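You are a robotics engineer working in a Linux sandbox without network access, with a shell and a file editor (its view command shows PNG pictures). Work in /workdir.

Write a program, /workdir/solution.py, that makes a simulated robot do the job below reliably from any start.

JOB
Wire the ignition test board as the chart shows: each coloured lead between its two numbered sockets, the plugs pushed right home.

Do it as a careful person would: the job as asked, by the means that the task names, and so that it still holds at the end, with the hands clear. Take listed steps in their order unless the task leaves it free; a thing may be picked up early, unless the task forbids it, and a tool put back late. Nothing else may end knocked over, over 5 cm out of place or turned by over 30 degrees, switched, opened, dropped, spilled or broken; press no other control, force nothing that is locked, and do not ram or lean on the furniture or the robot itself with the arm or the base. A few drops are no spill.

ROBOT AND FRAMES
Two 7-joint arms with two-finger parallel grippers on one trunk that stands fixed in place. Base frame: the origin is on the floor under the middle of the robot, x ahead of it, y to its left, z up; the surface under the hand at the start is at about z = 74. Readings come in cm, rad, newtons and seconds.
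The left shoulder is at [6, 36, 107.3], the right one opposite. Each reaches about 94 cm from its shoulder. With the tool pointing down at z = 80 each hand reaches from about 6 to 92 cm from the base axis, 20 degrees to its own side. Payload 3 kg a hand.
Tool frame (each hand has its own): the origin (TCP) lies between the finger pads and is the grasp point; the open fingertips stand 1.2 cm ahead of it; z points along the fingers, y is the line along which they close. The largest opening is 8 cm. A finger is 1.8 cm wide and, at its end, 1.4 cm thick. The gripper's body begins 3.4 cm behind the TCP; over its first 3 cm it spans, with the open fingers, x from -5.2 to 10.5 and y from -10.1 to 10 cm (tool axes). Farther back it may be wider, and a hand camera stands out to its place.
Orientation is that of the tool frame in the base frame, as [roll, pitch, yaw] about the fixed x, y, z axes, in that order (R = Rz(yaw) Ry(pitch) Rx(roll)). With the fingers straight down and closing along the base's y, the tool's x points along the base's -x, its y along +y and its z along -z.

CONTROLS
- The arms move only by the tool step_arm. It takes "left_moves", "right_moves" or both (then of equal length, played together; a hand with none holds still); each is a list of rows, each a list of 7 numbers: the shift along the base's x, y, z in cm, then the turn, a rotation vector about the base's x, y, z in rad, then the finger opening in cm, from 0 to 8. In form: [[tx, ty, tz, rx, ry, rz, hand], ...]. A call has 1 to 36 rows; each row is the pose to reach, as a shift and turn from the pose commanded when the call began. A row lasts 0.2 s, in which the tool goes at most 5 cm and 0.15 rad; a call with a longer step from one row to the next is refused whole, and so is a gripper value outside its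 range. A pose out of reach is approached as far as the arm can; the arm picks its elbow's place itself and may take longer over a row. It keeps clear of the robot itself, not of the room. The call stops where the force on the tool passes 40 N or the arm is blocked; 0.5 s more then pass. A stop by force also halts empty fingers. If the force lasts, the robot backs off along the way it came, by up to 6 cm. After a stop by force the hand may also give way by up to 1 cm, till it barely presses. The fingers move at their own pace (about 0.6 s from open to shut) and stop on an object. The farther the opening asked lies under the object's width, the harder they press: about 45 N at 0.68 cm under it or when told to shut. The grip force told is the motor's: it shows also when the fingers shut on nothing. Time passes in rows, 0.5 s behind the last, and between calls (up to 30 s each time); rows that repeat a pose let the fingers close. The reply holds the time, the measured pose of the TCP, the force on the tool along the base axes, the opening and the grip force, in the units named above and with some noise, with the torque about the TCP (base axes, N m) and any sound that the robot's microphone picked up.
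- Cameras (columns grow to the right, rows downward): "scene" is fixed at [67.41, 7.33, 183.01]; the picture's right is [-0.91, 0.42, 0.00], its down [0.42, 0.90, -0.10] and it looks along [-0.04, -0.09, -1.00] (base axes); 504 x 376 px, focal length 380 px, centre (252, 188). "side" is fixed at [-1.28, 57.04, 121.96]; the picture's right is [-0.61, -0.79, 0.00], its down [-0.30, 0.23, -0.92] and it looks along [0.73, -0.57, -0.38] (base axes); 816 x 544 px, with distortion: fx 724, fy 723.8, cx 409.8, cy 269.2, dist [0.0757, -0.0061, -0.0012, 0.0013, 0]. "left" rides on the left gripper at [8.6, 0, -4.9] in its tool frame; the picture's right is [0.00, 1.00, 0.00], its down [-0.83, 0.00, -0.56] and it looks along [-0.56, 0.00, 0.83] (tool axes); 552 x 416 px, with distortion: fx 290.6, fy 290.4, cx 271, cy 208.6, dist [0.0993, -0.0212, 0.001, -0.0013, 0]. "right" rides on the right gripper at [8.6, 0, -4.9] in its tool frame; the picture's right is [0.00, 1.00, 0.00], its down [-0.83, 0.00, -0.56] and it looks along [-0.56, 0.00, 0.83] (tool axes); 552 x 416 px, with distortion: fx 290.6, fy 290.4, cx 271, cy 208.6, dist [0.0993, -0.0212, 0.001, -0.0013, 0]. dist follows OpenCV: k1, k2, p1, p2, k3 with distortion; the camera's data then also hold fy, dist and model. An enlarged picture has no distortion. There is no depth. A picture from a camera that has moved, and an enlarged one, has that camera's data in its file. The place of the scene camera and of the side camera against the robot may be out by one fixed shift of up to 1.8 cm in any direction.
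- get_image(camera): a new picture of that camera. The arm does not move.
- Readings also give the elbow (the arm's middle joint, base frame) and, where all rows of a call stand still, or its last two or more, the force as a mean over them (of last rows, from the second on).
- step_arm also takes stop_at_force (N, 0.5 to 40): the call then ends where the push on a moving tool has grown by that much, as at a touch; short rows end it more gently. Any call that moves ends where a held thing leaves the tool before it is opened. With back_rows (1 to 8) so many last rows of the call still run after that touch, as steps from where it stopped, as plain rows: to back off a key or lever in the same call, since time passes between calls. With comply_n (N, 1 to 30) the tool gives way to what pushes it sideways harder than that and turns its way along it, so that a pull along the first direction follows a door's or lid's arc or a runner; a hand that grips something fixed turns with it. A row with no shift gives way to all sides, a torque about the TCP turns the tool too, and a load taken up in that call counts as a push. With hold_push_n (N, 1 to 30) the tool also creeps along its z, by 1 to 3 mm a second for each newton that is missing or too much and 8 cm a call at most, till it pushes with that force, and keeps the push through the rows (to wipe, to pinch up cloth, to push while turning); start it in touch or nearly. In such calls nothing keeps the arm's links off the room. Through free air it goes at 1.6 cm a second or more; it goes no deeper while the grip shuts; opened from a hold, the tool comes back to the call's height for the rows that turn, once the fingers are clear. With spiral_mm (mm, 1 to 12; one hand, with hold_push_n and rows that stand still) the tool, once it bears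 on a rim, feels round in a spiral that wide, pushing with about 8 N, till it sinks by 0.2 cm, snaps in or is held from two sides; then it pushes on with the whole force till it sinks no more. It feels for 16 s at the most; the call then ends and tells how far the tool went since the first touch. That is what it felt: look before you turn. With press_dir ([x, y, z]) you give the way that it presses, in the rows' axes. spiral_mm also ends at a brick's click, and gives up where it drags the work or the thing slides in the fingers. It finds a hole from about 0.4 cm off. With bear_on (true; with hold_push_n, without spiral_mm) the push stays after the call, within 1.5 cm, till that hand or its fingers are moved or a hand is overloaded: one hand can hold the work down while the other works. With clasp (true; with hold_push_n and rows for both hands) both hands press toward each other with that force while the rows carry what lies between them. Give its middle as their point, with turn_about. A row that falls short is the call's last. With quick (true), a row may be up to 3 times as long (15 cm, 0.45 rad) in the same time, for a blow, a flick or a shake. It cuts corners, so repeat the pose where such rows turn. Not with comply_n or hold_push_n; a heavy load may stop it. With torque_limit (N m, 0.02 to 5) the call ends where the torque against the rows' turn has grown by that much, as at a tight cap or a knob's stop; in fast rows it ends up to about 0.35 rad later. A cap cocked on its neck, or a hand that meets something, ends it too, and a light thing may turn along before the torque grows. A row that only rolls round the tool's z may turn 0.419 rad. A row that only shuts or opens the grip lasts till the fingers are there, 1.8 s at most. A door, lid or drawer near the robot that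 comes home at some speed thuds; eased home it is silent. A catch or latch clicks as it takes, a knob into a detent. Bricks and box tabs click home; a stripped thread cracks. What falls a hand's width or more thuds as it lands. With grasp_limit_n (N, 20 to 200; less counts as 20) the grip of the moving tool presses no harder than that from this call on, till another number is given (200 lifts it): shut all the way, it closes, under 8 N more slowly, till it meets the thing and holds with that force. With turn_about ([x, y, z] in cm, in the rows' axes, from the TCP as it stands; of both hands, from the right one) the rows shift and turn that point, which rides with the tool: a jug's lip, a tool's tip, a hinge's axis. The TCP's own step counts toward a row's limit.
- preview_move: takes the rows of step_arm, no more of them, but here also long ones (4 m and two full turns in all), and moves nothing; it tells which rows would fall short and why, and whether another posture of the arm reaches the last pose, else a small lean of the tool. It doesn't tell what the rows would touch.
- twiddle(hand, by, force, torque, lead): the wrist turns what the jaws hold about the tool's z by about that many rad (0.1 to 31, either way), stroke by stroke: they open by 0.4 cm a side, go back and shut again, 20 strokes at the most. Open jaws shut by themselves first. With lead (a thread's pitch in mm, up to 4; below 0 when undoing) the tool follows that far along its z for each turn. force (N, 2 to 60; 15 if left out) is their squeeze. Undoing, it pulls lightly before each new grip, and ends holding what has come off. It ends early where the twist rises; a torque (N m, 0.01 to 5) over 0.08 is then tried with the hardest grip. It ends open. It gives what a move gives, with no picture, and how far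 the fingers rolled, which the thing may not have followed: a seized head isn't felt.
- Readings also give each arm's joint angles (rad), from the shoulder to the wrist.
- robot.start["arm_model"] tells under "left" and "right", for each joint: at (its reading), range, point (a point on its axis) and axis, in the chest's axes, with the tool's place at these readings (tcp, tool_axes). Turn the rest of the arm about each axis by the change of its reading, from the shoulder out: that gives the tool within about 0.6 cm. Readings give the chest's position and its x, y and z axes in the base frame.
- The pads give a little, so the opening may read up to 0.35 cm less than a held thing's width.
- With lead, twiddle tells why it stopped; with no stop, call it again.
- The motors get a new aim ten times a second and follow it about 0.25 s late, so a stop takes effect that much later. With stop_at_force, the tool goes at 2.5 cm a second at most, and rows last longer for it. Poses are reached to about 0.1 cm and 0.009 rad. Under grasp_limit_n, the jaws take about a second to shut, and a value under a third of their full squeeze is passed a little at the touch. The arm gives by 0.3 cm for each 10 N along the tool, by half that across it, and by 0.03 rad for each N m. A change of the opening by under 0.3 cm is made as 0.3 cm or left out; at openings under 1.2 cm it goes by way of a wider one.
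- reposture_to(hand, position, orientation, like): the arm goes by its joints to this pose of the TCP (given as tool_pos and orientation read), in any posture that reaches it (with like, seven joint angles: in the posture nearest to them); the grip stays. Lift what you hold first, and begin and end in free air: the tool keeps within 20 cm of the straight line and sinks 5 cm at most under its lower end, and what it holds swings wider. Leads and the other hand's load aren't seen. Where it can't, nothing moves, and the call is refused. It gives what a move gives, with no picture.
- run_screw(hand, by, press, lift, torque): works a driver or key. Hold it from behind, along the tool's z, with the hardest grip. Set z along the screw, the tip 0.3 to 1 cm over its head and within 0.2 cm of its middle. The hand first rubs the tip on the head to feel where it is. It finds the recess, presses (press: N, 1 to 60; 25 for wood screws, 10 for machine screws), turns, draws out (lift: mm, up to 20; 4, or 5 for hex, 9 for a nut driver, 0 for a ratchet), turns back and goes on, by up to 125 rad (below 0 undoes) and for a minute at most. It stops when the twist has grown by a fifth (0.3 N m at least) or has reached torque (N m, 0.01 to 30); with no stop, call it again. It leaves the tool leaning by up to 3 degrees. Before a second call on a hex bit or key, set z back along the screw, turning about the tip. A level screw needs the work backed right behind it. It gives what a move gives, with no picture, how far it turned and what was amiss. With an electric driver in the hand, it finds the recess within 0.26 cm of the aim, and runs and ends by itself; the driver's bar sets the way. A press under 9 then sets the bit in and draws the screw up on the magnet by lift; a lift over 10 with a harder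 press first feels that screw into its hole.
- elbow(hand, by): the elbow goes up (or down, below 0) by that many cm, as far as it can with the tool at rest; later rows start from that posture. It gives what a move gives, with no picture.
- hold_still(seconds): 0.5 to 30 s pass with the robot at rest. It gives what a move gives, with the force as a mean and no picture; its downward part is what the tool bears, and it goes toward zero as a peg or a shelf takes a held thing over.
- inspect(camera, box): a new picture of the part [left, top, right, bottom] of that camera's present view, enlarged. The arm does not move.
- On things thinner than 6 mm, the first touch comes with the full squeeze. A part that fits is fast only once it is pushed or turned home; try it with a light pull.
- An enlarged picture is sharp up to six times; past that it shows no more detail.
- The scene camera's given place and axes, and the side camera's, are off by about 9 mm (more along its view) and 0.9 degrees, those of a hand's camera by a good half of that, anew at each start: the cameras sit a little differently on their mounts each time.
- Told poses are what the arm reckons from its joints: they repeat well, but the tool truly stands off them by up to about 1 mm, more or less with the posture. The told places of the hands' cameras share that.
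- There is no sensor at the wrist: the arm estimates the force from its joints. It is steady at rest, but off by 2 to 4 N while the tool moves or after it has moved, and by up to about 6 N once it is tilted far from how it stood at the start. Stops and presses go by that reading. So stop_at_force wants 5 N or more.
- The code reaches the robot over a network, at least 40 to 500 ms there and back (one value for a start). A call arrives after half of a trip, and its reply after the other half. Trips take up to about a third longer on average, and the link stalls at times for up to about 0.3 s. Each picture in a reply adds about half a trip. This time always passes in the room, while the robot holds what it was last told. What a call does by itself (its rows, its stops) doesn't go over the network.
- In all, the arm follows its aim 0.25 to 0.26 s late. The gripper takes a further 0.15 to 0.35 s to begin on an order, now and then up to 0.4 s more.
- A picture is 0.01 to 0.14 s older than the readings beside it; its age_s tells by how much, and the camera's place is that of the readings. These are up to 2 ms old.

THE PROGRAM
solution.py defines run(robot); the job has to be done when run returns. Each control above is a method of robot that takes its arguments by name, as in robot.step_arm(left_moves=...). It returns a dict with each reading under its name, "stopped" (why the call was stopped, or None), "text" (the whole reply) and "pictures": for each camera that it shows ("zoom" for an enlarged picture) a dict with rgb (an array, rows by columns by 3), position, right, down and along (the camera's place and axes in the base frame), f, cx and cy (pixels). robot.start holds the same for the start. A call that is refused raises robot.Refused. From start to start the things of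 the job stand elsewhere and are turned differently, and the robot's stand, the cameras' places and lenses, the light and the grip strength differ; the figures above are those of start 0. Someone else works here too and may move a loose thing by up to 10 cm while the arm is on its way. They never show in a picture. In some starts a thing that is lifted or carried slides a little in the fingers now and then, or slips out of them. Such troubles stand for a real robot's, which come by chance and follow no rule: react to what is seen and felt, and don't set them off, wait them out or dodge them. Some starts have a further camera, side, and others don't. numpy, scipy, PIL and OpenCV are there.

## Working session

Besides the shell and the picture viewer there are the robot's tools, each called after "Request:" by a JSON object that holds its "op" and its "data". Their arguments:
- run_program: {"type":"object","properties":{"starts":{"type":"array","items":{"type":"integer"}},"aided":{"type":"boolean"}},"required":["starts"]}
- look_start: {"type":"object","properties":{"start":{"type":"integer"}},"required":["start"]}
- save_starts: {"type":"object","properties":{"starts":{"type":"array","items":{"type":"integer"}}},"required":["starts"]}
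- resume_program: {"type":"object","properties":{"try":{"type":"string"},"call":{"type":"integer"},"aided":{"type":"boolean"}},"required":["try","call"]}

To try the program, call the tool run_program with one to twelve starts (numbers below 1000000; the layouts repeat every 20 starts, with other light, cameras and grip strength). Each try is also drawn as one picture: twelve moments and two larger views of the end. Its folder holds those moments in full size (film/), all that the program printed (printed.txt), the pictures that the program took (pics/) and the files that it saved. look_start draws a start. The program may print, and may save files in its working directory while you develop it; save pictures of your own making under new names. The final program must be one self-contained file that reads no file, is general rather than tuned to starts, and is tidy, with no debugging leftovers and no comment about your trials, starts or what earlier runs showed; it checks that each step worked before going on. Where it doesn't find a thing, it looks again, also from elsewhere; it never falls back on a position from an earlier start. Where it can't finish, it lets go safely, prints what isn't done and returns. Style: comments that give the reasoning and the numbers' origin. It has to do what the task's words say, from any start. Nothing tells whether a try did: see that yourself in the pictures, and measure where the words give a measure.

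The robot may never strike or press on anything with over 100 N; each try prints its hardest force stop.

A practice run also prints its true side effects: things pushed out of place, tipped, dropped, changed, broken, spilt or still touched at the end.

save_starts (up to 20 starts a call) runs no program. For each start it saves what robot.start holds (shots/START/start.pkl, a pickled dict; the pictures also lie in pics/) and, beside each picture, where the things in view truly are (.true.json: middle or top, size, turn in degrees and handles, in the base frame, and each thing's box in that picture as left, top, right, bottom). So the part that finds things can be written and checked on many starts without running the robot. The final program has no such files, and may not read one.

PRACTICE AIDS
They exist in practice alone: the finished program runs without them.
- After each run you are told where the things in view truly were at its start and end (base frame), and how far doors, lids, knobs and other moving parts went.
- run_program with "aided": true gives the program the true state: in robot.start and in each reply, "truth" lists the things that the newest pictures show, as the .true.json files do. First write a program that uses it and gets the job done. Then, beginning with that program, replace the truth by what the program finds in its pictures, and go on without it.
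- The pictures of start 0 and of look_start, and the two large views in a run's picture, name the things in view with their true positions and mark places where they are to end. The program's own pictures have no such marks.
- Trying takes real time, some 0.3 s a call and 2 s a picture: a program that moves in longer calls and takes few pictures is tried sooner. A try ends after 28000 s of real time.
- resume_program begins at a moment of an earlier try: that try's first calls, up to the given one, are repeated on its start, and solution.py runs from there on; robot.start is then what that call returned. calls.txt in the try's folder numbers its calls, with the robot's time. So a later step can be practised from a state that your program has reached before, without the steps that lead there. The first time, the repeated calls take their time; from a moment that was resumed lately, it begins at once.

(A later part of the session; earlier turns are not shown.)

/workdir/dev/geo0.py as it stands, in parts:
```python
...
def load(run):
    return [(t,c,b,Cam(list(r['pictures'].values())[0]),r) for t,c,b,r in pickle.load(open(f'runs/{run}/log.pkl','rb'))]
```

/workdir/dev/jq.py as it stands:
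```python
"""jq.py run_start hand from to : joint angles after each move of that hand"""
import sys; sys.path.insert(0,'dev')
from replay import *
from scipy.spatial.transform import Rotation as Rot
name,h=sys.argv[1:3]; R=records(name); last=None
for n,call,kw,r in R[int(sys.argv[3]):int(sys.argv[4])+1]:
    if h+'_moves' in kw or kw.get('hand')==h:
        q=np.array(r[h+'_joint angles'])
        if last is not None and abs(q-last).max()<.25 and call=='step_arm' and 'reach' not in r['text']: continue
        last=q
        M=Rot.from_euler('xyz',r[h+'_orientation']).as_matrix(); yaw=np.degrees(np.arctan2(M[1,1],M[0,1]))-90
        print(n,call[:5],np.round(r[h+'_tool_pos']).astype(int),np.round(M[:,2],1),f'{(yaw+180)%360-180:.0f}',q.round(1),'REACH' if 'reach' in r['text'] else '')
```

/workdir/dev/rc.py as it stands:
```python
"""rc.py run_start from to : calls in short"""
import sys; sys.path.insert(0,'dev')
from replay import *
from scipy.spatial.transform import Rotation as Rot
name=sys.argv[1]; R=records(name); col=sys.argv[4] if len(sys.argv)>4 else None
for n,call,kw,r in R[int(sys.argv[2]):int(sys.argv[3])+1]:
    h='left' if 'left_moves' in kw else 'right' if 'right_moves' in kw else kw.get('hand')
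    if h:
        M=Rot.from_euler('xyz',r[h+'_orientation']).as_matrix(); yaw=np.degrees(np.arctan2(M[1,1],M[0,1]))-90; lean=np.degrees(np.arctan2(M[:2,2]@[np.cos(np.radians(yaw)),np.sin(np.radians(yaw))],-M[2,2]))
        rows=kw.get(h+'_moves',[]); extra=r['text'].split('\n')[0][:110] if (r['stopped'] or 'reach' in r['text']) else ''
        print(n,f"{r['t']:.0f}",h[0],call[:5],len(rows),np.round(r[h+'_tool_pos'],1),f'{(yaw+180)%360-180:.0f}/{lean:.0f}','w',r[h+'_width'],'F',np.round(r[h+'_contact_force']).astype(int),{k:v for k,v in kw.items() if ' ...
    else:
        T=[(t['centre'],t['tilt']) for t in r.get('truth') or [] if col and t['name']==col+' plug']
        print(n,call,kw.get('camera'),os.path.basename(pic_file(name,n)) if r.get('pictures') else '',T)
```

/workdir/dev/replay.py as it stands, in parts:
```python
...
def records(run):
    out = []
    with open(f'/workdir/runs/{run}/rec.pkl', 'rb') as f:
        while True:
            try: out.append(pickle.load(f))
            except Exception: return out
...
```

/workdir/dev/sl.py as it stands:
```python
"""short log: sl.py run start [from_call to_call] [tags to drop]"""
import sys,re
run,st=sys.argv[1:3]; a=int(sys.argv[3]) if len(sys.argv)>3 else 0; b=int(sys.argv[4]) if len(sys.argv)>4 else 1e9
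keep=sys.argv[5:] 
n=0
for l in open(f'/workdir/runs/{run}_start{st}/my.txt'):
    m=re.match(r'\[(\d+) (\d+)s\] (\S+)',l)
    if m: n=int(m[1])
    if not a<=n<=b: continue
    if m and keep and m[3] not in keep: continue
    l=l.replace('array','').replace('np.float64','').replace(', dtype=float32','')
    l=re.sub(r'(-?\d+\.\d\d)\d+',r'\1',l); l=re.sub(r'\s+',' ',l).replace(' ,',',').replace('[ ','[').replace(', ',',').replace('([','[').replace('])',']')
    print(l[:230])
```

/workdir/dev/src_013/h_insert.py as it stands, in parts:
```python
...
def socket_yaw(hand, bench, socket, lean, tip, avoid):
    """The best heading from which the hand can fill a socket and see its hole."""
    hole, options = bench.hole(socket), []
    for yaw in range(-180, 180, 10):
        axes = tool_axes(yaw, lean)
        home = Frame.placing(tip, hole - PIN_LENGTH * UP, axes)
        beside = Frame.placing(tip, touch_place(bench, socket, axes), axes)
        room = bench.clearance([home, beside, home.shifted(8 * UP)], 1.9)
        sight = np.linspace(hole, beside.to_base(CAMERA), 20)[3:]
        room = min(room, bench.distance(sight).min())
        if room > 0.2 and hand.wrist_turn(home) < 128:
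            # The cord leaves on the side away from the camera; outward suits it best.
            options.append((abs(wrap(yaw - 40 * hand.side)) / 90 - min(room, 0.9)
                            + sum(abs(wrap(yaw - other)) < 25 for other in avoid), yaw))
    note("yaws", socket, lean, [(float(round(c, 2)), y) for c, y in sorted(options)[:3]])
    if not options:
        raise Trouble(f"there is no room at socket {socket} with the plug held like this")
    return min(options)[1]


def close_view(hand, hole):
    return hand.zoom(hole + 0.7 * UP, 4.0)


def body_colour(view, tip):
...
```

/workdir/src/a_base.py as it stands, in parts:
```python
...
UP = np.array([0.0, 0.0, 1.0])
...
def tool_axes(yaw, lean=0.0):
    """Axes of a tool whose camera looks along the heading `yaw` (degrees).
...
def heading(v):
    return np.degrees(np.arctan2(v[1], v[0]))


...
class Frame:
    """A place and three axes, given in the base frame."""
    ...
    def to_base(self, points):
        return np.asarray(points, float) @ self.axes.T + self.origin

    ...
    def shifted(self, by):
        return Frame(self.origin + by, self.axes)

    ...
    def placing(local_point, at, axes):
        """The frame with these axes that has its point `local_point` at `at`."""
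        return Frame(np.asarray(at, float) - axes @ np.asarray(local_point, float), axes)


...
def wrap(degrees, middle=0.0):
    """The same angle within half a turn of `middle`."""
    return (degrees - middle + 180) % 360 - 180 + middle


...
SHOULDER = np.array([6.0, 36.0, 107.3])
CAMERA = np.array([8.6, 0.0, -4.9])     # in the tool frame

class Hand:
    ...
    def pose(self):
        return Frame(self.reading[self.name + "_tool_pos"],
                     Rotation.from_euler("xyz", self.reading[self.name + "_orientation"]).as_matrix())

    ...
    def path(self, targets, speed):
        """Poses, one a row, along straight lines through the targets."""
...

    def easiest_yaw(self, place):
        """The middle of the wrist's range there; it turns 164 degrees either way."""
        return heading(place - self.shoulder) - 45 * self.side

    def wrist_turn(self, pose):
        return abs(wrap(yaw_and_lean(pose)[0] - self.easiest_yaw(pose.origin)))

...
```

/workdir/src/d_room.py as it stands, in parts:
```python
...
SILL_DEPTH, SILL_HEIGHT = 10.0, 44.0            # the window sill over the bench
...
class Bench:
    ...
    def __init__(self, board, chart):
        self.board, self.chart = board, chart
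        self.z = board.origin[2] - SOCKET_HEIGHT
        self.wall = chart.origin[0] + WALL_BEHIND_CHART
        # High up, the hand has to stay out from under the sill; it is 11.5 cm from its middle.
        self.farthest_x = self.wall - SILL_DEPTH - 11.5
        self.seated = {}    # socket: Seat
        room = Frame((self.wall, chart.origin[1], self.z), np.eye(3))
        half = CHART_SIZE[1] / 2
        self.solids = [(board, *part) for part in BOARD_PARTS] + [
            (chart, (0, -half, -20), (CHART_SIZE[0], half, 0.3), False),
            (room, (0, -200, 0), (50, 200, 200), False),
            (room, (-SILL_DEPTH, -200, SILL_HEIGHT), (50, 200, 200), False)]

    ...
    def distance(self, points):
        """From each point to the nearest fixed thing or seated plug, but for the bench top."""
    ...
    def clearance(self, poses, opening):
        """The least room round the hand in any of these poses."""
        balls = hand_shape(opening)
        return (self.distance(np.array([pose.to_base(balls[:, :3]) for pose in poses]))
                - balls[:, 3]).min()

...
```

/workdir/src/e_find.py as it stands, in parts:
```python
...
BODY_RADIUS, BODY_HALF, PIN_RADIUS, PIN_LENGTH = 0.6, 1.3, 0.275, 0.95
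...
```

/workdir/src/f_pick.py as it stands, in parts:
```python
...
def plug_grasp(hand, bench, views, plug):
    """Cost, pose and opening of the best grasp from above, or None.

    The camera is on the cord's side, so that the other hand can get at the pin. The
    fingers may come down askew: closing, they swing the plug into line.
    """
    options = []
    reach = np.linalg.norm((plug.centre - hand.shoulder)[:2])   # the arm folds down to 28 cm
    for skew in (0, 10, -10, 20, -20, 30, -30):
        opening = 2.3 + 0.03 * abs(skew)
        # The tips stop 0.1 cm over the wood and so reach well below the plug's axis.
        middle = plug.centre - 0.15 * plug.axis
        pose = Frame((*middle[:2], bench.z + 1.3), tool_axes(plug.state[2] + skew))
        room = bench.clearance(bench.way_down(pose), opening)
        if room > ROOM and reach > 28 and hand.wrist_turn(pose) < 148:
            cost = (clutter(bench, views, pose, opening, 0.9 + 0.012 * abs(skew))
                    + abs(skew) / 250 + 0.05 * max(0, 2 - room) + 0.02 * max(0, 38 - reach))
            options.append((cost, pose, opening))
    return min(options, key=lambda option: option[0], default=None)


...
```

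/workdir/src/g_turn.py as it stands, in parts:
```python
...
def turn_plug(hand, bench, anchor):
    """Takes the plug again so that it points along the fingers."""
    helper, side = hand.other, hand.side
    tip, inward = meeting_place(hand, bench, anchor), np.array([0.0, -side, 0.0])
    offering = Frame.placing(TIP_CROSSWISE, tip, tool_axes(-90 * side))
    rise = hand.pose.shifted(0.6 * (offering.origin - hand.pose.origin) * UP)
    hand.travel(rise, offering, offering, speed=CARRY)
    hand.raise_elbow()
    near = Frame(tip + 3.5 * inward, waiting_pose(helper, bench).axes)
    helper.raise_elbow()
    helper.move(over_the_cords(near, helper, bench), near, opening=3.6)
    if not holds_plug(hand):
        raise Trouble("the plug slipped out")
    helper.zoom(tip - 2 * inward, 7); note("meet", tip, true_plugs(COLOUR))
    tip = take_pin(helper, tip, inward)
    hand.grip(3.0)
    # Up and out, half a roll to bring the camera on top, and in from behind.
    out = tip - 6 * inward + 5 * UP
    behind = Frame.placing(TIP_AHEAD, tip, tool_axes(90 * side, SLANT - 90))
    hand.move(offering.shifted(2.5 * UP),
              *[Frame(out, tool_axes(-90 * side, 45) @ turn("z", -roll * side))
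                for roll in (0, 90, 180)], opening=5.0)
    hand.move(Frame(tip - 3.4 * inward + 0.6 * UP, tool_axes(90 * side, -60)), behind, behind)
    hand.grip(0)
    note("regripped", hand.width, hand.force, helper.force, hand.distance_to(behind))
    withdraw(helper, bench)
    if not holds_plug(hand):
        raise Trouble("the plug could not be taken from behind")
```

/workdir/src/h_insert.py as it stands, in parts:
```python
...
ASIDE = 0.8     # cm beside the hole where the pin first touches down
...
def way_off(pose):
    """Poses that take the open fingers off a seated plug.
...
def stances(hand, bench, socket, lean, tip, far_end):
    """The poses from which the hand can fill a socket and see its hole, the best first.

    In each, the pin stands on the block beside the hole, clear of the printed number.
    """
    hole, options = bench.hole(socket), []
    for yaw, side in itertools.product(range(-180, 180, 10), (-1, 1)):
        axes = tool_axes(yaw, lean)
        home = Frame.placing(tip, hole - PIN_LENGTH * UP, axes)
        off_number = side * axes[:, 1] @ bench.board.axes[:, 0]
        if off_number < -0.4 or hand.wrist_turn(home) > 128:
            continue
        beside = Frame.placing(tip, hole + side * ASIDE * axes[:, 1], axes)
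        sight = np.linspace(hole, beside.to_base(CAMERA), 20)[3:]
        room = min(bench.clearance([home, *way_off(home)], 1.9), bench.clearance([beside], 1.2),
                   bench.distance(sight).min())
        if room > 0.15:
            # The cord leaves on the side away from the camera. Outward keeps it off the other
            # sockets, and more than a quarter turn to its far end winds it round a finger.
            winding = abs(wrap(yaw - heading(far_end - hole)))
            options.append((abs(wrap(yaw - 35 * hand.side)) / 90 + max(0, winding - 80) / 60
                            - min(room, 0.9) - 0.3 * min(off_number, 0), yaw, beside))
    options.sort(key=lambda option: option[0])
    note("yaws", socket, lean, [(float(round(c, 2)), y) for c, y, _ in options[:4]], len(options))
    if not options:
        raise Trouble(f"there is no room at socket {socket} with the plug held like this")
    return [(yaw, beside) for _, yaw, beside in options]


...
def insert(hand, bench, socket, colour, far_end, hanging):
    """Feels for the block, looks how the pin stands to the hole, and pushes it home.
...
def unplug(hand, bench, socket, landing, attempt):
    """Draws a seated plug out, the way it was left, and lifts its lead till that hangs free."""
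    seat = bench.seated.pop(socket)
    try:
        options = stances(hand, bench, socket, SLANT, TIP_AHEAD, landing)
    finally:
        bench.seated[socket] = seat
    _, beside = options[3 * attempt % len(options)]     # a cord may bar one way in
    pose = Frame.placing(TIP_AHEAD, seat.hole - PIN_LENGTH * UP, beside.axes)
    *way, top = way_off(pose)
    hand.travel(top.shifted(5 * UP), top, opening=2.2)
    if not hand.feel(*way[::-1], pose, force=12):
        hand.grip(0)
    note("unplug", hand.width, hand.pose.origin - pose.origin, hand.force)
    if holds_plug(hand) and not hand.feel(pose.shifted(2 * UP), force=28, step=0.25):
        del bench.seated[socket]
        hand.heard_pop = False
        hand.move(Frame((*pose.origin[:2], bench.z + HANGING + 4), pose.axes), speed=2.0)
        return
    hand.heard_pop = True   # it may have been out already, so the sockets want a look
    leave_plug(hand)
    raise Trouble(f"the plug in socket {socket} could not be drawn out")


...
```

```bash
cd /workdir && cat > dev/ed.py <<'EOF'
def sub(f, old, new):
    s=open(f).read(); assert s.count(old)==1, (f, old[:60], s.count(old)); open(f,'w').write(s.replace(old,new))
def between(f, a, b, new):
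    s=open(f).read(); i=s.index(a); j=s.index(b,i) if b else len(s); open(f,'w').write(s[:i]+new+s[j:])
EOF
python3 - <<'EOF'
import sys; sys.path.insert(0,'dev')
from ed import *
f='src/h_insert.py'
between(f,"    for yaw, side in itertools.product(range(-180","    options.sort(",'''    for yaw in range(-180, 180, 10):
        axes = tool_axes(yaw, lean)
        home = Frame.placing(tip, hole - PIN_LENGTH * UP, axes)
        if hand.wrist_turn(home) > 128:     # the lean takes up the rest of its range
            continue
        way = way_off(home)
        room_home = bench.clearance([home, *way], 1.9)
        # The cord leaves on the side away from the camera. Outward keeps it off the other
        # sockets, and more than a quarter turn to its far end winds it round a finger.
        cost = (abs(wrap(yaw - 35 * hand.side)) / 90
                + max(0, abs(wrap(yaw - heading(far_end - hole))) - 80) / 60
                + 0.3 * max(0, NEAREST_REACH + 1 - hand.reach(way[-1].origin)))
        for aside in (axes[:, 1], -axes[:, 1]):
            onto_number = max(0, -aside @ bench.board.axes[:, 0])
            if onto_number < 0.4 and room_home > 0.15:
                beside = Frame.placing(tip, hole + ASIDE * aside, axes)
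                sight = np.linspace(hole, beside.to_base(CAMERA), 20)[3:]
                room = min(room_home, bench.clearance([beside], 1.2), bench.distance(sight).min())
                if room > 0.15:
                    options.append((cost - min(room, 0.9) + 0.3 * onto_number, yaw, beside))
''')
sub(f,"top, opening=2.2)","top, opening=2.0)")
f='src/a_base.py'
sub(f,"CAMERA = np","NEAREST_REACH = 28.0    # how near to its shoulder a hand that points down can come\nCAMERA = np")
sub(f,"    def easiest_yaw(",'''    def reach(self, place):
        return np.linalg.norm((place - self.shoulder)[:2])

    def easiest_yaw(''')
f='src/f_pick.py'
sub(f,"    reach = np.linalg.norm((plug.centre - hand.shoulder)[:2])   # the arm folds down to 28 cm\n","    reach = hand.reach(plug.centre)\n")
sub(f,"reach > 28 and","reach > NEAREST_REACH and")
sub('src/g_turn.py',"hand.pose.shifted(0.6 * (offering.origin - hand.pose.origin) * UP)","hand.pose.shifted((offering.origin - hand.pose.origin) * (1, 0, 0.6))")
sub('src/d_room.py',"it is 11.5 cm from its middle.\n        self.farthest_x = self.wall - SILL_DEPTH - 11.5","it spans 11.5 cm from its middle.\n        self.farthest_x = self.wall - SILL_DEPTH - 12")
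import pickle,glob,numpy as np,os
L={}
for f in glob.glob('runs/*/cal.pkl'):
    s=int(f.split('start')[1].split('/')[0])%20; c=pickle.load(open(f,'rb'))
    if len(c)==6: o,ax,_,_,co,_=c; L[s]=(o[:2].round(0),round(np.degrees(np.arctan2(ax[1,0],ax[0,0]))),round(co[0]+11.2-o[0],1),round(co[1]-o[1],1))
for s in sorted(L): print(s,*L[s],end=' | ')
EOF
sh dev/build.sh
```

```text
0 [55. -5.] 0 33.7 1.8 | 1 [32. -4.] 5 32.3 1.3 | 2 [41. -8.] 4 33.3 -0.5 | 3 [ 36. -12.] 0 32.9 -1.3 | 4 [ 52. -10.] 4 32.3 1.4 | 5 [42.  8.] 0 32.6 -0.9 | 6 [43.  2.] -1 31.6 0.2 | 7 [32.  5.] -1 32.4 1.8 | 8 [ 32. -14.] -1 32.1 1.0 | 9 [46. -4.] 2 33.8 0.7 | 10 [ 42. -12.] -3 32.8 -0.8 | 11 [37. -3.] 2 32.6 0.5 | 12 [ 32. -10.] 0 32.2 1.9 | 13 [36. -7.] 1 33.3 -1.2 | 14 [32.  0.] -1 32.0 1.9 | 15 [ 36. -15.] 1 33.6 1.9 | 17 [34. -7.] 0 30.5 -0.7 | 
```

Request:
{"op": "run_program", "data": {"starts": [8,7,0,13], "aided": true}}

```text
start 8: the program ran to its end; ended at 1279 s after 606 calls; force stops 0; side effects: none; picture: runs/015_start8/film.png
truly, at the start (base frame, cm): red lead middle [30.1, 25.0, 74.3]; red plug middle [29.6, 13.3, 74.6], turned -170.0 degrees; red plug middle [34.8, 14.2, 74.6], turned 11.0 degrees; blue lead middle [46.0, 21.5, 74.3]; blue plug middle [42.4, 10.3, 74.6], turned 175.0 degrees; blue plug middle [47.6, 9.8, 74.6], turned -4.0 degrees; white lead middle [53.2, 28.9, 74.3]; white plug middle [49.0, 17.8, 74.6], turned 173.0 degrees; white plug middle [54.2, 17.1, 74.6], turned -8.0 degrees; yellow lead middle [34.1, -52.8, 74.3]; yellow plug middle [28.7, -42.3, 74.6], turned -166.0 degrees; yellow plug middle [33.8, -41.0, 74.6], turned 15.0 degrees; green lead middle [48.1, -50.1, 74.5]; green plug middle [42.1, -40.4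, 74.6], turned -167.0 degrees; green plug middle [46.4, -38.3, 74.6], turned 15.0 degrees; black lead middle [51.3, -50.1, 74.3]
truly, at the end (base frame, cm): red lead middle [42.2, -5.7, 80.7]; red plug middle [32.4, -10.6, 79.2], turned 175.0 degrees; red plug middle [40.7, 2.0, 79.2], turned -167.0 degrees; blue lead middle [42.9, -8.6, 81.2]; blue plug middle [40.6, -1.4, 79.2], turned -147.0 degrees; blue plug middle [32.3, -14.0, 79.2], turned -54.0 degrees; white lead middle [43.2, 0.2, 81.5]; white plug middle [32.7, 0.5, 79.2], turned -157.0 degrees; white plug middle [40.5, -4.8, 79.2], turned -28.0 degrees; yellow lead middle [46.3, -32.9, 77.8]; yellow plug middle [39.9, -27.4, 79.2], turned 32.0 degrees; yellow plug middle [44.1, -46.7, 74.7], turned 15.0 degrees; green lead middle [44.2, -44.7, 75.0]; green plug middle [45.8, -34.5, 74.6], turned -115.0 degrees; green plug middle [42.0, -50.2, 74.6], turned 177.0 degrees; black lead middle [52.1, -50.5, 74.3]
CRASH ^^^^^^^^^^
  File "solution.py", line 1391, in insert
    leave_plug(hand)
    ~~~~~~~~~~^^^^^^
  File "solution.py", line 1336, in leave_plug
    if hand.pose.origin[2] > way[1].origin[2] - 0.5:    # over the neighbours by now
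                             ~~~^^^
IndexError: list index out of range

start 7: the program ran to its end; ended at 1122 s after 553 calls; force stops 1, the hardest at 40 N; side effects: none; picture: runs/015_start7/film.png
truly, at the start (base frame, cm): red lead middle [31.8, 44.0, 74.4]; red plug middle [32.2, 31.8, 74.6], turned -171.0 degrees; red plug middle [35.7, 33.6, 74.6], turned -171.0 degrees; blue lead middle [38.7, 41.5, 74.3]; blue plug middle [43.2, 30.6, 74.6], turned 31.0 degrees; blue plug middle [47.5, 33.5, 74.6], turned 36.0 degrees; white lead middle [59.8, 44.0, 74.3]; white plug middle [56.0, 32.8, 74.6], turned 174.0 degrees; white plug middle [61.1, 32.2, 74.6], turned -6.0 degrees; yellow lead middle [34.6, -31.7, 74.3]; yellow plug middle [30.7, -20.5, 74.6], turned -174.0 degrees; yellow plug middle [35.9, -20.0, 74.6], turned 7.0 degrees; green lead middle [46.0, -33.4, 74.3]; green plug middle [42.8, -22.1, 74.6], turned -177.0 degrees; green plug middle [48.0, -21.8, 74.6], turned 3.0 degrees; black lead middle [53.4, -34.6, 74.3]
truly, at the end (base frame, cm): red lead middle [42.4, 13.5, 81.0]; red plug middle [31.9, 8.6, 79.2], turned 170.0 degrees; red plug middle [40.0, 21.3, 79.2], turned -159.0 degrees; blue lead middle [42.3, 9.3, 81.0]; blue plug middle [31.9, 5.2, 79.2], turned 71.0 degrees; blue plug middle [39.9, 17.9, 79.2], turned -154.0 degrees; white lead middle [40.5, 22.6, 80.8]; white plug middle [32.0, 19.7, 79.2], turned -150.0 degrees; white plug middle [39.9, 14.5, 79.2], turned 8.0 degrees; yellow lead middle [40.9, 5.3, 82.3]; yellow plug middle [32.0, 16.3, 79.2], turned 34.0 degrees; yellow plug middle [39.6, -8.1, 79.2], turned 23.0 degrees; green lead middle [39.0, -3.6, 81.7]; green plug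 middle [31.7, 1.9, 79.2], turned 71.0 degrees; green plug middle [31.6, -8.0, 79.2], turned -23.0 degrees; black lead middle [42.5, -3.5, 82.8]

start 0: the program ran to its end; ended at 1114 s after 550 calls; force stops 0; side effects: none; picture: runs/015_start0/film.png
truly, at the start (base frame, cm): red lead middle [58.0, 31.9, 74.3]; red plug middle [52.7, 21.2, 74.6], turned 167.0 degrees; red plug middle [57.8, 20.2, 74.6], turned 167.0 degrees; blue lead middle [64.4, 32.2, 74.3]; blue plug middle [66.7, 20.6, 74.6], turned 24.0 degrees; blue plug middle [71.5, 22.7, 74.6], turned 25.0 degrees; white lead middle [78.9, 35.1, 74.3]; white plug middle [78.5, 23.2, 74.6], turned -170.0 degrees; white plug middle [83.6, 24.2, 74.6], turned 11.0 degrees; yellow lead middle [61.5, -42.6, 74.3]; yellow plug middle [55.6, -32.3, 74.6], turned -163.0 degrees; yellow plug middle [60.6, -30.8, 74.6], turned 17.0 degrees; green lead middle [69.4, -43.7, 74.3]; green plug middle [68.2, -32.0, 74.6], turned 173.0 degrees; green plug middle [73.4, -32.6, 74.6], turned -7.0 degrees; black lead middle [85.7, -42.6, 74.3]
truly, at the end (base frame, cm): red lead middle [59.7, 9.5, 79.4]; red plug middle [55.5, -1.4, 79.2], turned 76.0 degrees; red plug middle [63.5, 11.4, 79.2], turned 4.0 degrees; blue lead middle [65.4, 1.4, 79.7]; blue plug middle [63.5, 8.0, 79.2], turned -145.0 degrees; blue plug middle [55.5, -4.7, 79.2], turned -14.0 degrees; white lead middle [64.0, 11.3, 80.9]; white plug middle [55.5, 9.7, 79.2], turned 36.0 degrees; white plug middle [63.5, 4.6, 79.2], turned -48.0 degrees; yellow lead middle [60.6, -8.5, 82.5]; yellow plug middle [63.5, -18.0, 79.2], turned -11.0 degrees; yellow plug middle [55.5, 6.3, 79.2], turned -80.0 degrees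; green lead middle [62.5, -15.0, 81.5]; green plug middle [55.5, -18.0, 79.2], turned -15.0 degrees; green plug middle [55.5, -8.2, 79.2], turned -164.0 degrees; black lead middle [65.6, -14.2, 81.8]

start 13: the program ran to its end; ended at 1105 s after 552 calls; force stops 0; side effects: none; picture: runs/015_start13/film.png
truly, at the start (base frame, cm): red lead middle [39.0, 29.3, 74.3]; red plug middle [38.0, 17.6, 74.6], turned -172.0 degrees; red plug middle [43.1, 18.3, 74.6], turned 8.0 degrees; blue lead middle [48.6, 29.1, 74.3]; blue plug middle [47.9, 17.3, 74.6], turned -171.0 degrees; blue plug middle [53.0, 18.1, 74.6], turned -171.0 degrees; white lead middle [64.0, 29.0, 74.3]; white plug middle [60.0, 17.9, 74.6], turned 173.0 degrees; white plug middle [65.1, 17.2, 74.6], turned -7.0 degrees; yellow lead middle [39.5, -44.3, 74.3]; yellow plug middle [34.3, -34.0, 74.6], turned -168.0 degrees; yellow plug middle [39.2, -32.3, 74.6], turned -168.0 degrees; green lead middle [42.9, -45.9, 74.3]; green plug middle [44.5, -33.7, 74.6], turned 173.0 degrees; green plug middle [48.7, -36.3, 74.6], turned 163.0 degrees; black lead middle [65.2, -45.4, 74.3]
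truly, at the end (base frame, cm): red lead middle [46.1, 2.9, 80.4]; red plug middle [36.0, -3.2, 79.2], turned 178.0 degrees; red plug middle [43.7, 9.8, 79.2], turned -144.0 degrees; blue lead middle [46.0, -0.1, 79.8]; blue plug middle [43.8, 6.4, 79.2], turned -136.0 degrees; blue plug middle [36.0, -6.6, 79.2], turned -62.0 degrees; white lead middle [45.5, 8.1, 81.8]; white plug middle [35.7, 7.9, 79.2], turned -165.0 degrees; white plug middle [43.8, 3.0, 79.2], turned -16.0 degrees; yellow lead middle [44.5, -7.0, 81.3]; yellow plug middle [35.9, 4.5, 79.2], turned 35.0 degrees; yellow plug middle [44.3, -19.6, 79.2], turned -8.0 degrees; green lead middle [43.0, -17.3, 81.2]; green plug middle [36.1, -9.9, 79.2], turned 65.0 degrees; green plug middle [36.3, -19.8, 79.2], turned -24.0 degrees; black lead middle [47.7, -11.1, 81.8]
```

```bash
cd /workdir; for s in 7 0 13 8; do echo "== $s"; python3 dev/sl.py 015 $s 0 9999 TROUBLE CAUGHT POP cord unplug checked share unwind raised unwound | cut -c1-170 | grep -v "chart says"; done
```

```text
== 7
[43 75s] share left ['blue','red','white'] 
[82 153s] unwind left [-0.13,-0.56,0.86,2.83,0.38,0.65,0.88] 
[84 157s] raised [-0.38,-0.00,0.31,2.62,-0.00,0.51,-0.06] 
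[85 158s] unwound [-0.38,-0.00,0.31,2.62,-0.00,0.51,-0.06] 0.09 
[203 398s] cord grasp 3.62 ((7.00),5.46) 
[207 412s] cord [57.10 41.54 75.36] ((20.0),(0.0)) 75.29 0.2 [1.5 -0.4 -1.5] 
[211 424s] unwind left [0.42,-0.31,-0.84,2.75,-0.40,0.62,-0.06] 
[213 427s] raised [0.65,0.0,-0.73,2.62,0.0,0.51,-0.08] 
[214 429s] unwound [0.65,0.0,-0.73,2.62,0.0,0.51,-0.08] 0.08 
[252 507s] unwind left [-0.00,-1.0,0.97,2.99,0.74,0.92,0.75] 
[254 510s] raised [-0.69,0.0,0.62,2.62,0.00,0.51,-0.08] 
[255 512s] unwound [-0.69,0.0,0.62,2.62,0.00,0.51,-0.08] 0.07 
[294 592s] share right ['green','yellow','black'] 
[294 592s] unwind left [0.64,-0.68,-0.75,2.69,-0.51,1.05,0.29] 
[296 595s] raised [1.06,0.0,-1.13,2.62,-0.01,0.51,-0.06] 
[297 598s] unwound [1.06,0.0,-1.13,2.62,-0.01,0.51,-0.06] 0.12 
[335 677s] unwind right [0.08,-0.64,1.00,2.79,0.49,0.73,0.97] 
[337 681s] raised [-0.29,-0.00,0.46,2.62,0.01,0.51,0.15] 
[338 682s] unwound [-0.29,-0.00,0.46,2.62,0.01,0.51,0.15] 0.08 
[338 682s] unwind left [1.64,-0.24,-2.21,2.35,0.98,1.76,-0.93] 
[340 688s] raised [1.52,0.05,-1.58,2.62,0.10,0.52,-0.14] 
[341 692s] unwound [0.82,0.0,-0.89,2.62,-0.00,0.52,-0.07] 0.04 
[378 768s] unwind left [0.49,0.36,-1.13,2.31,1.20,2.17,-1.12] 
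[380 772s] raised [0.46,0.0,-0.54,2.62,-0.00,0.51,-0.07] 
[381 774s] unwound [0.46,0.0,-0.54,2.62,-0.00,0.51,-0.07] 0.02 
[382 777s] unwind left [0.18,0.22,-0.80,2.32,1.14,2.03,-1.07] 
[384 781s] raised [0.25,-0.00,-0.33,2.62,0.00,0.52,-0.07] 
[385 782s] unwound [0.25,-0.00,-0.33,2.62,0.00,0.52,-0.07] 0.07 
[553 1122s] checked [1,2,3,4,5,6,7,8,9,10,11,12] 
All twelve plugs are home. 
cpu 44.7 
== 0
[43 79s] share left ['blue','red','white'] 
[156 308s] unwind left [-0.24,0.28,0.71,2.14,-0.49,0.66,0.97] 
[158 312s] raised [-0.53,0.0,0.69,2.62,-0.00,0.52,0.16] 
[159 314s] unwound [-0.53,0.0,0.69,2.62,-0.00,0.52,0.16] 0.03 
[202 397s] cord grasp -0.02 ((12.19),3.0) 
[206 406s] cord [77.01 36.83 75.30] ((-75.0),(0.0)) 75.22 0.15 [0.4 -1.5 4.5] 
[248 495s] unwind left [-0.38,0.18,0.97,2.26,-0.51,0.74,1.47] 
[250 499s] raised [-0.52,-0.00,0.68,2.62,-0.00,0.51,0.16] 
[251 501s] unwound [-0.52,-0.00,0.68,2.62,-0.00,0.51,0.16] 0.04 
[286 570s] CAUGHT [-0.93 -1.02 3.15 ] [-1. 0.3 -1.1] 
[291 582s] share right ['yellow','green','black'] 
[447 897s] cord grasp 3.40 ((6.79),5.46) 
[451 911s] cord [82.41 -37.76 75.30] ((-19.99),(0.0)) 75.24 0.19 [1.6 0.5 0.6] 
[493 1003s] unwind right [-0.32,0.04,0.83,2.38,-0.29,0.57,0.91] 
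[495 1007s] raised [-0.52,0.00,0.46,2.62,-0.00,0.51,-0.05] 
[496 1009s] unwound [-0.52,0.00,0.46,2.62,-0.00,0.51,-0.05] 0.12 
[550 1114s] checked [1,2,3,4,5,6,7,8,9,10,11,12] 
All twelve plugs are home. 
cpu 43.8 
== 13
[43 76s] share left ['red','blue','white'] 
[82 153s] unwind left [-0.40,-0.36,1.16,2.59,0.22,0.64,1.09] 
[84 156s] raised [-0.41,0.00,0.61,2.61,0.00,0.53,0.20] 
[85 158s] unwound [-0.41,0.00,0.61,2.61,0.00,0.53,0.20] 0.05 
[201 384s] cord grasp 1.75 ((8.20),4.30) 
[205 396s] cord [61.02 25.48 75.34] ((35.00),(0.0)) 75.35 0.21 [-0.2 0.2 -0.2] 
[284 564s] share right ['green','yellow','black'] 
[284 564s] unwind left [0.89,-0.86,-0.95,2.66,-0.73,1.18,0.47] 
[286 568s] raised [1.74,-0.18,-1.59,2.61,-0.36,0.56,0.45] 
[287 572s] unwound [0.49,-0.00,-0.29,2.62,-0.00,0.51,0.19] 0.23 
[445 883s] cord grasp 3.35 ((7.20),5.46) 
[449 896s] cord [62.02 -44.11 75.34] ((-19.99),(0.0)) 75.27 0.21 [0.8 0.9 1.8] 
[453 909s] unwind right [0.54,-0.14,-0.91,2.62,-0.20,0.60,-0.20] 
[455 912s] raised [0.65,0.0,-0.75,2.62,-0.00,0.52,-0.11] 
[456 914s] unwound [0.65,0.0,-0.75,2.62,-0.00,0.52,-0.11] 0.03 
[468 932s] unwind right [0.90,-0.28,-1.33,2.86,-0.72,0.44,-2.13] 
[470 938s] raised [0.66,-0.00,-0.67,2.62,-0.01,0.51,0.0] 
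[471 940s] unwound [0.66,-0.00,-0.67,2.62,-0.01,0.51,0.0] 0.03 
[552 1105s] checked [1,2,3,4,5,6,7,8,9,10,11,12] 
All twelve plugs are home. 
cpu 43.6 
== 8
[43 79s] share left ['blue','red','white'] 
[80 156s] unwind left [-0.69,-0.28,1.63,2.37,0.11,0.72,1.37] 
[82 160s] raised [-0.37,-0.00,0.75,2.61,0.00,0.52,0.37] 
[83 162s] unwound [-0.37,-0.00,0.75,2.61,0.00,0.52,0.37] 0.07 
[275 556s] share right ['green','yellow','black'] 
[275 556s] unwind left [0.75,-0.75,-0.84,2.69,-0.60,1.09,0.37] 
[277 560s] raised [1.29,-0.00,-0.91,2.61,-0.01,0.53,0.39] 
[278 562s] unwound [1.29,-0.00,-0.91,2.61,-0.01,0.53,0.39] 0.14 
green lead: the right hand cannot reach [32. -26. 94.] 
[306 623s] TROUBLE [32.7 -27.53 94.98] 1.1 
[310 631s] unwind right [-1.55,-1.03,1.34,2.68,1.12,1.18,-1.07] 
[312 634s] raised [-1.84,-0.19,1.61,2.60,0.36,0.56,-0.54] 
[313 638s] unwound [-0.44,0.0,0.16,2.62,0.00,0.52,-0.29] 0.09 
[313 638s] unwind left [1.34,-0.23,-1.45,2.59,1.35,1.43,-0.97] 
[315 642s] raised [0.59,0.0,-0.21,2.61,-0.00,0.52,0.39] 
[316 643s] unwound [0.59,0.0,-0.21,2.61,-0.00,0.52,0.39] 0.07 
green lead: the right hand cannot reach [32. -26. 82.] 
[346 713s] TROUBLE [32.38 -26.38 94.07] 1.1 
[350 721s] unwind right [-1.55,-1.05,1.34,2.67,1.14,1.21,-1.08] 
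[352 725s] raised [-1.85,-0.16,1.61,2.60,0.32,0.55,-0.51] 
[353 728s] unwound [-0.54,0.0,0.26,2.62,0.00,0.51,-0.28] 0.13 
green lead: the right hand cannot reach [32. -26. 82.] 
[383 792s] TROUBLE [32.33 -26.3 94.06] 1.1 
[387 800s] unwind right [-1.55,-1.05,1.34,2.67,1.14,1.21,-1.07] 
[389 804s] raised [-1.84,-0.13,1.6,2.61,0.26,0.54,-0.46] 
[390 807s] unwound [-0.51,0.00,0.23,2.61,-0.01,0.52,-0.27] 0.12 
green lead: the right hand cannot reach [32. -26. 82.] 
[417 864s] TROUBLE [32.39 -26.37 94.03] 1.1 
[421 873s] unwind right [-1.56,-1.05,1.34,2.67,1.13,1.21,-1.07] 
[423 876s] raised [-1.84,-0.13,1.60,2.61,0.26,0.53,-0.46] 
[424 880s] unwound [-0.58,0.00,0.30,2.62,-0.01,0.51,-0.27] 0.07 
green lead: the right hand cannot reach [32. -26. 82.] 
[451 937s] TROUBLE [32.31 -26.34 94. ] 1.05 
[455 946s] unwind right [-1.55,-1.05,1.34,2.68,1.14,1.21,-1.07] 
[457 950s] raised [-1.85,-0.13,1.61,2.61,0.25,0.53,-0.46] 
[458 953s] unwound [-0.58,0.00,0.30,2.62,-0.01,0.51,-0.27] 0.15 
green lead: the right hand cannot reach [32. -26. 94.] 
[484 1014s] TROUBLE [32.77 -28. 95.33] 1.1 
[488 1022s] unwind right [-1.57,-1.12,1.35,2.67,1.17,1.27,-1.09] 
[490 1026s] raised [-1.84,-0.10,1.59,2.61,0.20,0.52,-0.42] 
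[491 1029s] unwound [-0.77,-0.00,0.48,2.62,-0.01,0.51,-0.27] 0.05 
green lead: something is under the fingers 
[502 1050s] TROUBLE [36.63 -42.08 76.27] 2.3 
[509 1064s] cord grasp -0.02 ((22.20),3.0) 
[513 1075s] cord [42.19 -40.79 75.28] ((-45.0),(0.0)) 75.23 0.2 [-3. -0.3 1.8] 
green lead: the right hand cannot reach [32. -26. 94.] 
[543 1142s] TROUBLE [32.73 -28.07 95.42] 1.1 
[547 1150s] unwind right [-1.57,-1.11,1.35,2.67,1.17,1.26,-1.09] 
[549 1154s] raised [-1.85,-0.10,1.60,2.61,0.19,0.53,-0.41] 
[550 1157s] unwound [-0.61,0.00,0.33,2.61,-0.00,0.52,-0.27] 0.13 
[555 1164s] cord grasp -0.02 ((34.40),3.0) 
[559 1178s] cord [29.99 -48.19 75.28] ((-75.0),(0.0)) 75.24 0.2 [-3.5 0. 1.4] 
[563 1192s] unwind right [-1.47,-0.16,0.96,2.63,0.23,0.61,-0.72] 
[565 1195s] raised [-1.59,-0.01,1.31,2.62,0.02,0.52,-0.29] 
[566 1198s] unwound [-1.29,-0.00,1.01,2.62,0.00,0.51,-0.28] 0.05 
[604 1274s] CAUGHT [-1.61 0.30 6.91 ] [-5.9 -0.8 1.7] 
[606 1279s] CAUGHT [0.08 -0.02 -0.17 ] [-3.2 -2.1 0.4] 
Traceback (most recent call last): 
 File "solution.py",line 1619,in run 
 try: _run(REC) 
 ~~~~^^^^^ 
 File "solution.py",line 1581,in run 
 wire_board(hands,Bench(board,chart),wiring) 
 ~~~~~~~~~~^^^^^^^^^^^^^^^^^^^^^^^^^^^^^^^^^^^^ 
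 File "solution.py",line 1562,in wire_board 
 wire_lead(hand,bench,colour,wiring[colour] 
 ~~~~~~~~~^^^^^^^^^^^^^^^^^^^^^^^^^^^^^^^^^^^^^ 
 File "solution.py",line 1522,in wire_lead 
 insert(hand,bench,socket,colour,*far_end) 
 ~~~~~~^^^^^^^^^^^^^^^^^^^^^^^^^^^^^^^^^^^^^^^ 
 File "solution.py",line 1391,in insert 
 leave_plug(hand) 
 ~~~~~~~~~~^^^^^^ 
 File "solution.py",line 1336,in leave_plug 
 if hand.pose.origin[2] > way[1].origin[2] - 0.5: # over the neighbours by now 
 ~~~^^^ 
IndexError: list index out of range 
cpu 40.2 
```

```bash
cd /workdir && python3 dev/sl.py 015 8 280 350 yaws landing picked | cut -c1-170; python3 dev/jq.py 015_start8 right 296 350; python3 - <<'EOF'
import sys; sys.path.insert(0,'dev')
from replay import *
R=records('015_start8')
for n,c,kw,r in R[290:350]:
    for l in r.get('text','').split('\n'):
        if 'reach' in l: print(n,c,l[:260])
EOF
python3 dev/rc.py 015_start8 600 606 yellow
```

```text
[284 572s] landing 11.0 0.00 
[290 582s] picked 0.03 1.05 [42.13 -40.57 75.35] [-2.6 -0.5 -0.2] 
[304 610s] yaws 12 12 [(0.76,-20),(0.86,-20),(0.88,-30),(0.97,-10)] 22 
green lead: the right hand cannot reach [32. -26. 94.] 
[322 653s] landing 11.0 0.00 
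[329 668s] picked -0.00 1.05 [41.54 -60.53 75.29] [-3.7 -0.7 1.8] 
[343 699s] yaws 12 12 [(0.76,-20),(0.86,-20),(0.88,-30),(0.97,-10)] 22 
green lead: the right hand cannot reach [32. -26. 82.] 
298 step_ [ 42 -36 119] [ 0. -0. -1.] 90 [-0.2 -0.6  0.2  2.4  0.1  1.4 -1.7] 
299 step_ [ 42 -40 123] [ 0.   0.7 -0.7] -78 [-0.6 -0.5  0.1  2.2  0.7  1.8  0.7] 
300 step_ [ 42 -40 123] [-0.   0.7 -0.7] -90 [-0.7 -0.5  0.1  2.2  0.7  1.8  1. ] 
301 step_ [ 42 -37 118] [-0.   1.  -0.2] -90 [-0.6 -0.3  0.   2.4  1.1  2.   0.9] 
305 step_ [ 39 -55 118] [ 0.2 -0.1 -1. ] -20 [-0.5 -0.7  0.   2.5  0.   1.1 -0.2] 
306 step_ [ 33 -28  95] [ 0.2 -0.1 -1. ] -20 [-0.6 -1.7  1.3  3.   1.4  1.5 -0.1] REACH
307 step_ [ 42 -46  81] [ 0.  0. -1.] -0 [-1.8 -1.   1.8  2.7  1.5  1.  -1.2] 
310 step_ [ 42 -46  93] [ 0. -0. -1.] 0 [-1.6 -1.   1.3  2.7  1.1  1.2 -1.1] 
311 step_ [ 48 -48  89] [-0.  0. -1.] 0 [-1.8 -1.   1.6  2.5  1.2  1.1 -1.1] 
312 elbow [ 48 -48  89] [-0.  0. -1.] 0 [-1.8 -0.2  1.6  2.6  0.4  0.6 -0.5] REACH
313 repos [ 48 -48  89] [ 0.  0. -1.] -0 [-0.4  0.   0.2  2.6  0.   0.5 -0.3] 
318 step_ [ 39 -46  93] [ 0.  -0.5 -0.9] 90 [-0.4 -0.4  0.2  2.9 -0.7  0.7 -1.1] 
323 step_ [ 42 -58  91] [-0.   0.1 -1. ] -73 [-0.6 -0.1  0.   2.6  0.1  0.7  0.7] 
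324 step_ [ 41 -61  79] [-0. -0. -1.] -100 [-0.7  0.3  0.1  2.6 -0.1  0.2  1.2] 
331 step_ [ 42 -40 117] [ 0. -0. -1.] 62 [ 0.  -0.6 -0.1  2.4 -0.1  1.4 -1.1] 
332 step_ [ 42 -36 119] [ 0.  0. -1.] 90 [ 0.1 -0.6 -0.1  2.4 -0.1  1.4 -1.5] 
338 step_ [ 42 -40 123] [ 0.   0.7 -0.7] -77 [-0.3 -0.5 -0.2  2.2  0.6  1.7  0.8] 
339 step_ [ 42 -40 123] [ 0.   0.7 -0.7] -90 [-0.3 -0.5 -0.1  2.2  0.6  1.7  1.1] 
340 step_ [ 42 -37 118] [ 0.   1.  -0.2] -90 [-0.3 -0.3 -0.3  2.4  1.   1.9  0.9] 
344 step_ [ 39 -55 118] [ 0.2 -0.1 -1. ] -20 [-0.2 -0.7 -0.3  2.5 -0.2  1.2 -0. ] 
345 step_ [ 32 -26  94] [ 0.2 -0.1 -1. ] -20 [-0.5 -1.7  1.4  3.   1.4  1.5 -0.1] 
346 step_ [ 32 -26  94] [ 0.2 -0.1 -1. ] -20 [-0.5 -1.7  1.4  3.   1.4  1.5 -0.1] REACH
347 step_ [ 42 -46  81] [-0. -0. -1.] -0 [-1.8 -1.1  1.8  2.7  1.5  1.  -1.2] 
350 step_ [ 42 -46  93] [ 0.  0. -1.] 0 [-1.6 -1.1  1.3  2.7  1.1  1.2 -1.1] 
293 elbow left hand out of reach, approached as far as the arm can: row 1
306 step_arm right hand out of reach, approached as far as the arm can: row 26 (row 26: joint 2, 4 at its end (1 is at the shoulder); short by 1.5 cm and 0.0 rad)
312 elbow right hand out of reach, approached as far as the arm can: row 1
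315 elbow left hand out of reach, approached as far as the arm can: row 1
346 step_arm right hand out of reach, approached as far as the arm can: row 1 (row 1: joint 2, 4 at its end (1 is at the shoulder); short by 3.1 cm and 0.0 rad)
600 1266 r step_ 1 [ 39.7 -27.3  81.4] -10/12 w 1.1 F [-2  0  0]  
601 1268 r step_ 14 [ 39.7 -27.3  80. ] -10/12 w 1.1 F [-5 -2  3] {'stop_at_force': 25} t: 1267.9
602 inspect right 660_zoom.png [([39.9, -27.4, 79.2], 0), ([44.1, -46.7, 74.7], 85)]
603 1269 r step_ 2 [ 39.7 -27.3  80. ] -10/12 w 1.9 F [-4  0  2]  
604 1274 r step_ 29 [ 36.8 -26.8  87.8] -10/12 w 1.9 F [-6 -1  2] {'stop_at_force': 6} t: 1274.4
605 1276 r step_ 2 [ 36.8 -26.8  87.8] -10/12 w 3.0 F [-6 -1  2]  
606 1279 r step_ 9 [ 36.6 -26.8  91.9] -10/12 w 3.0 F [-3 -2  0] {'stop_at_force': 6} t: 1278.6
```

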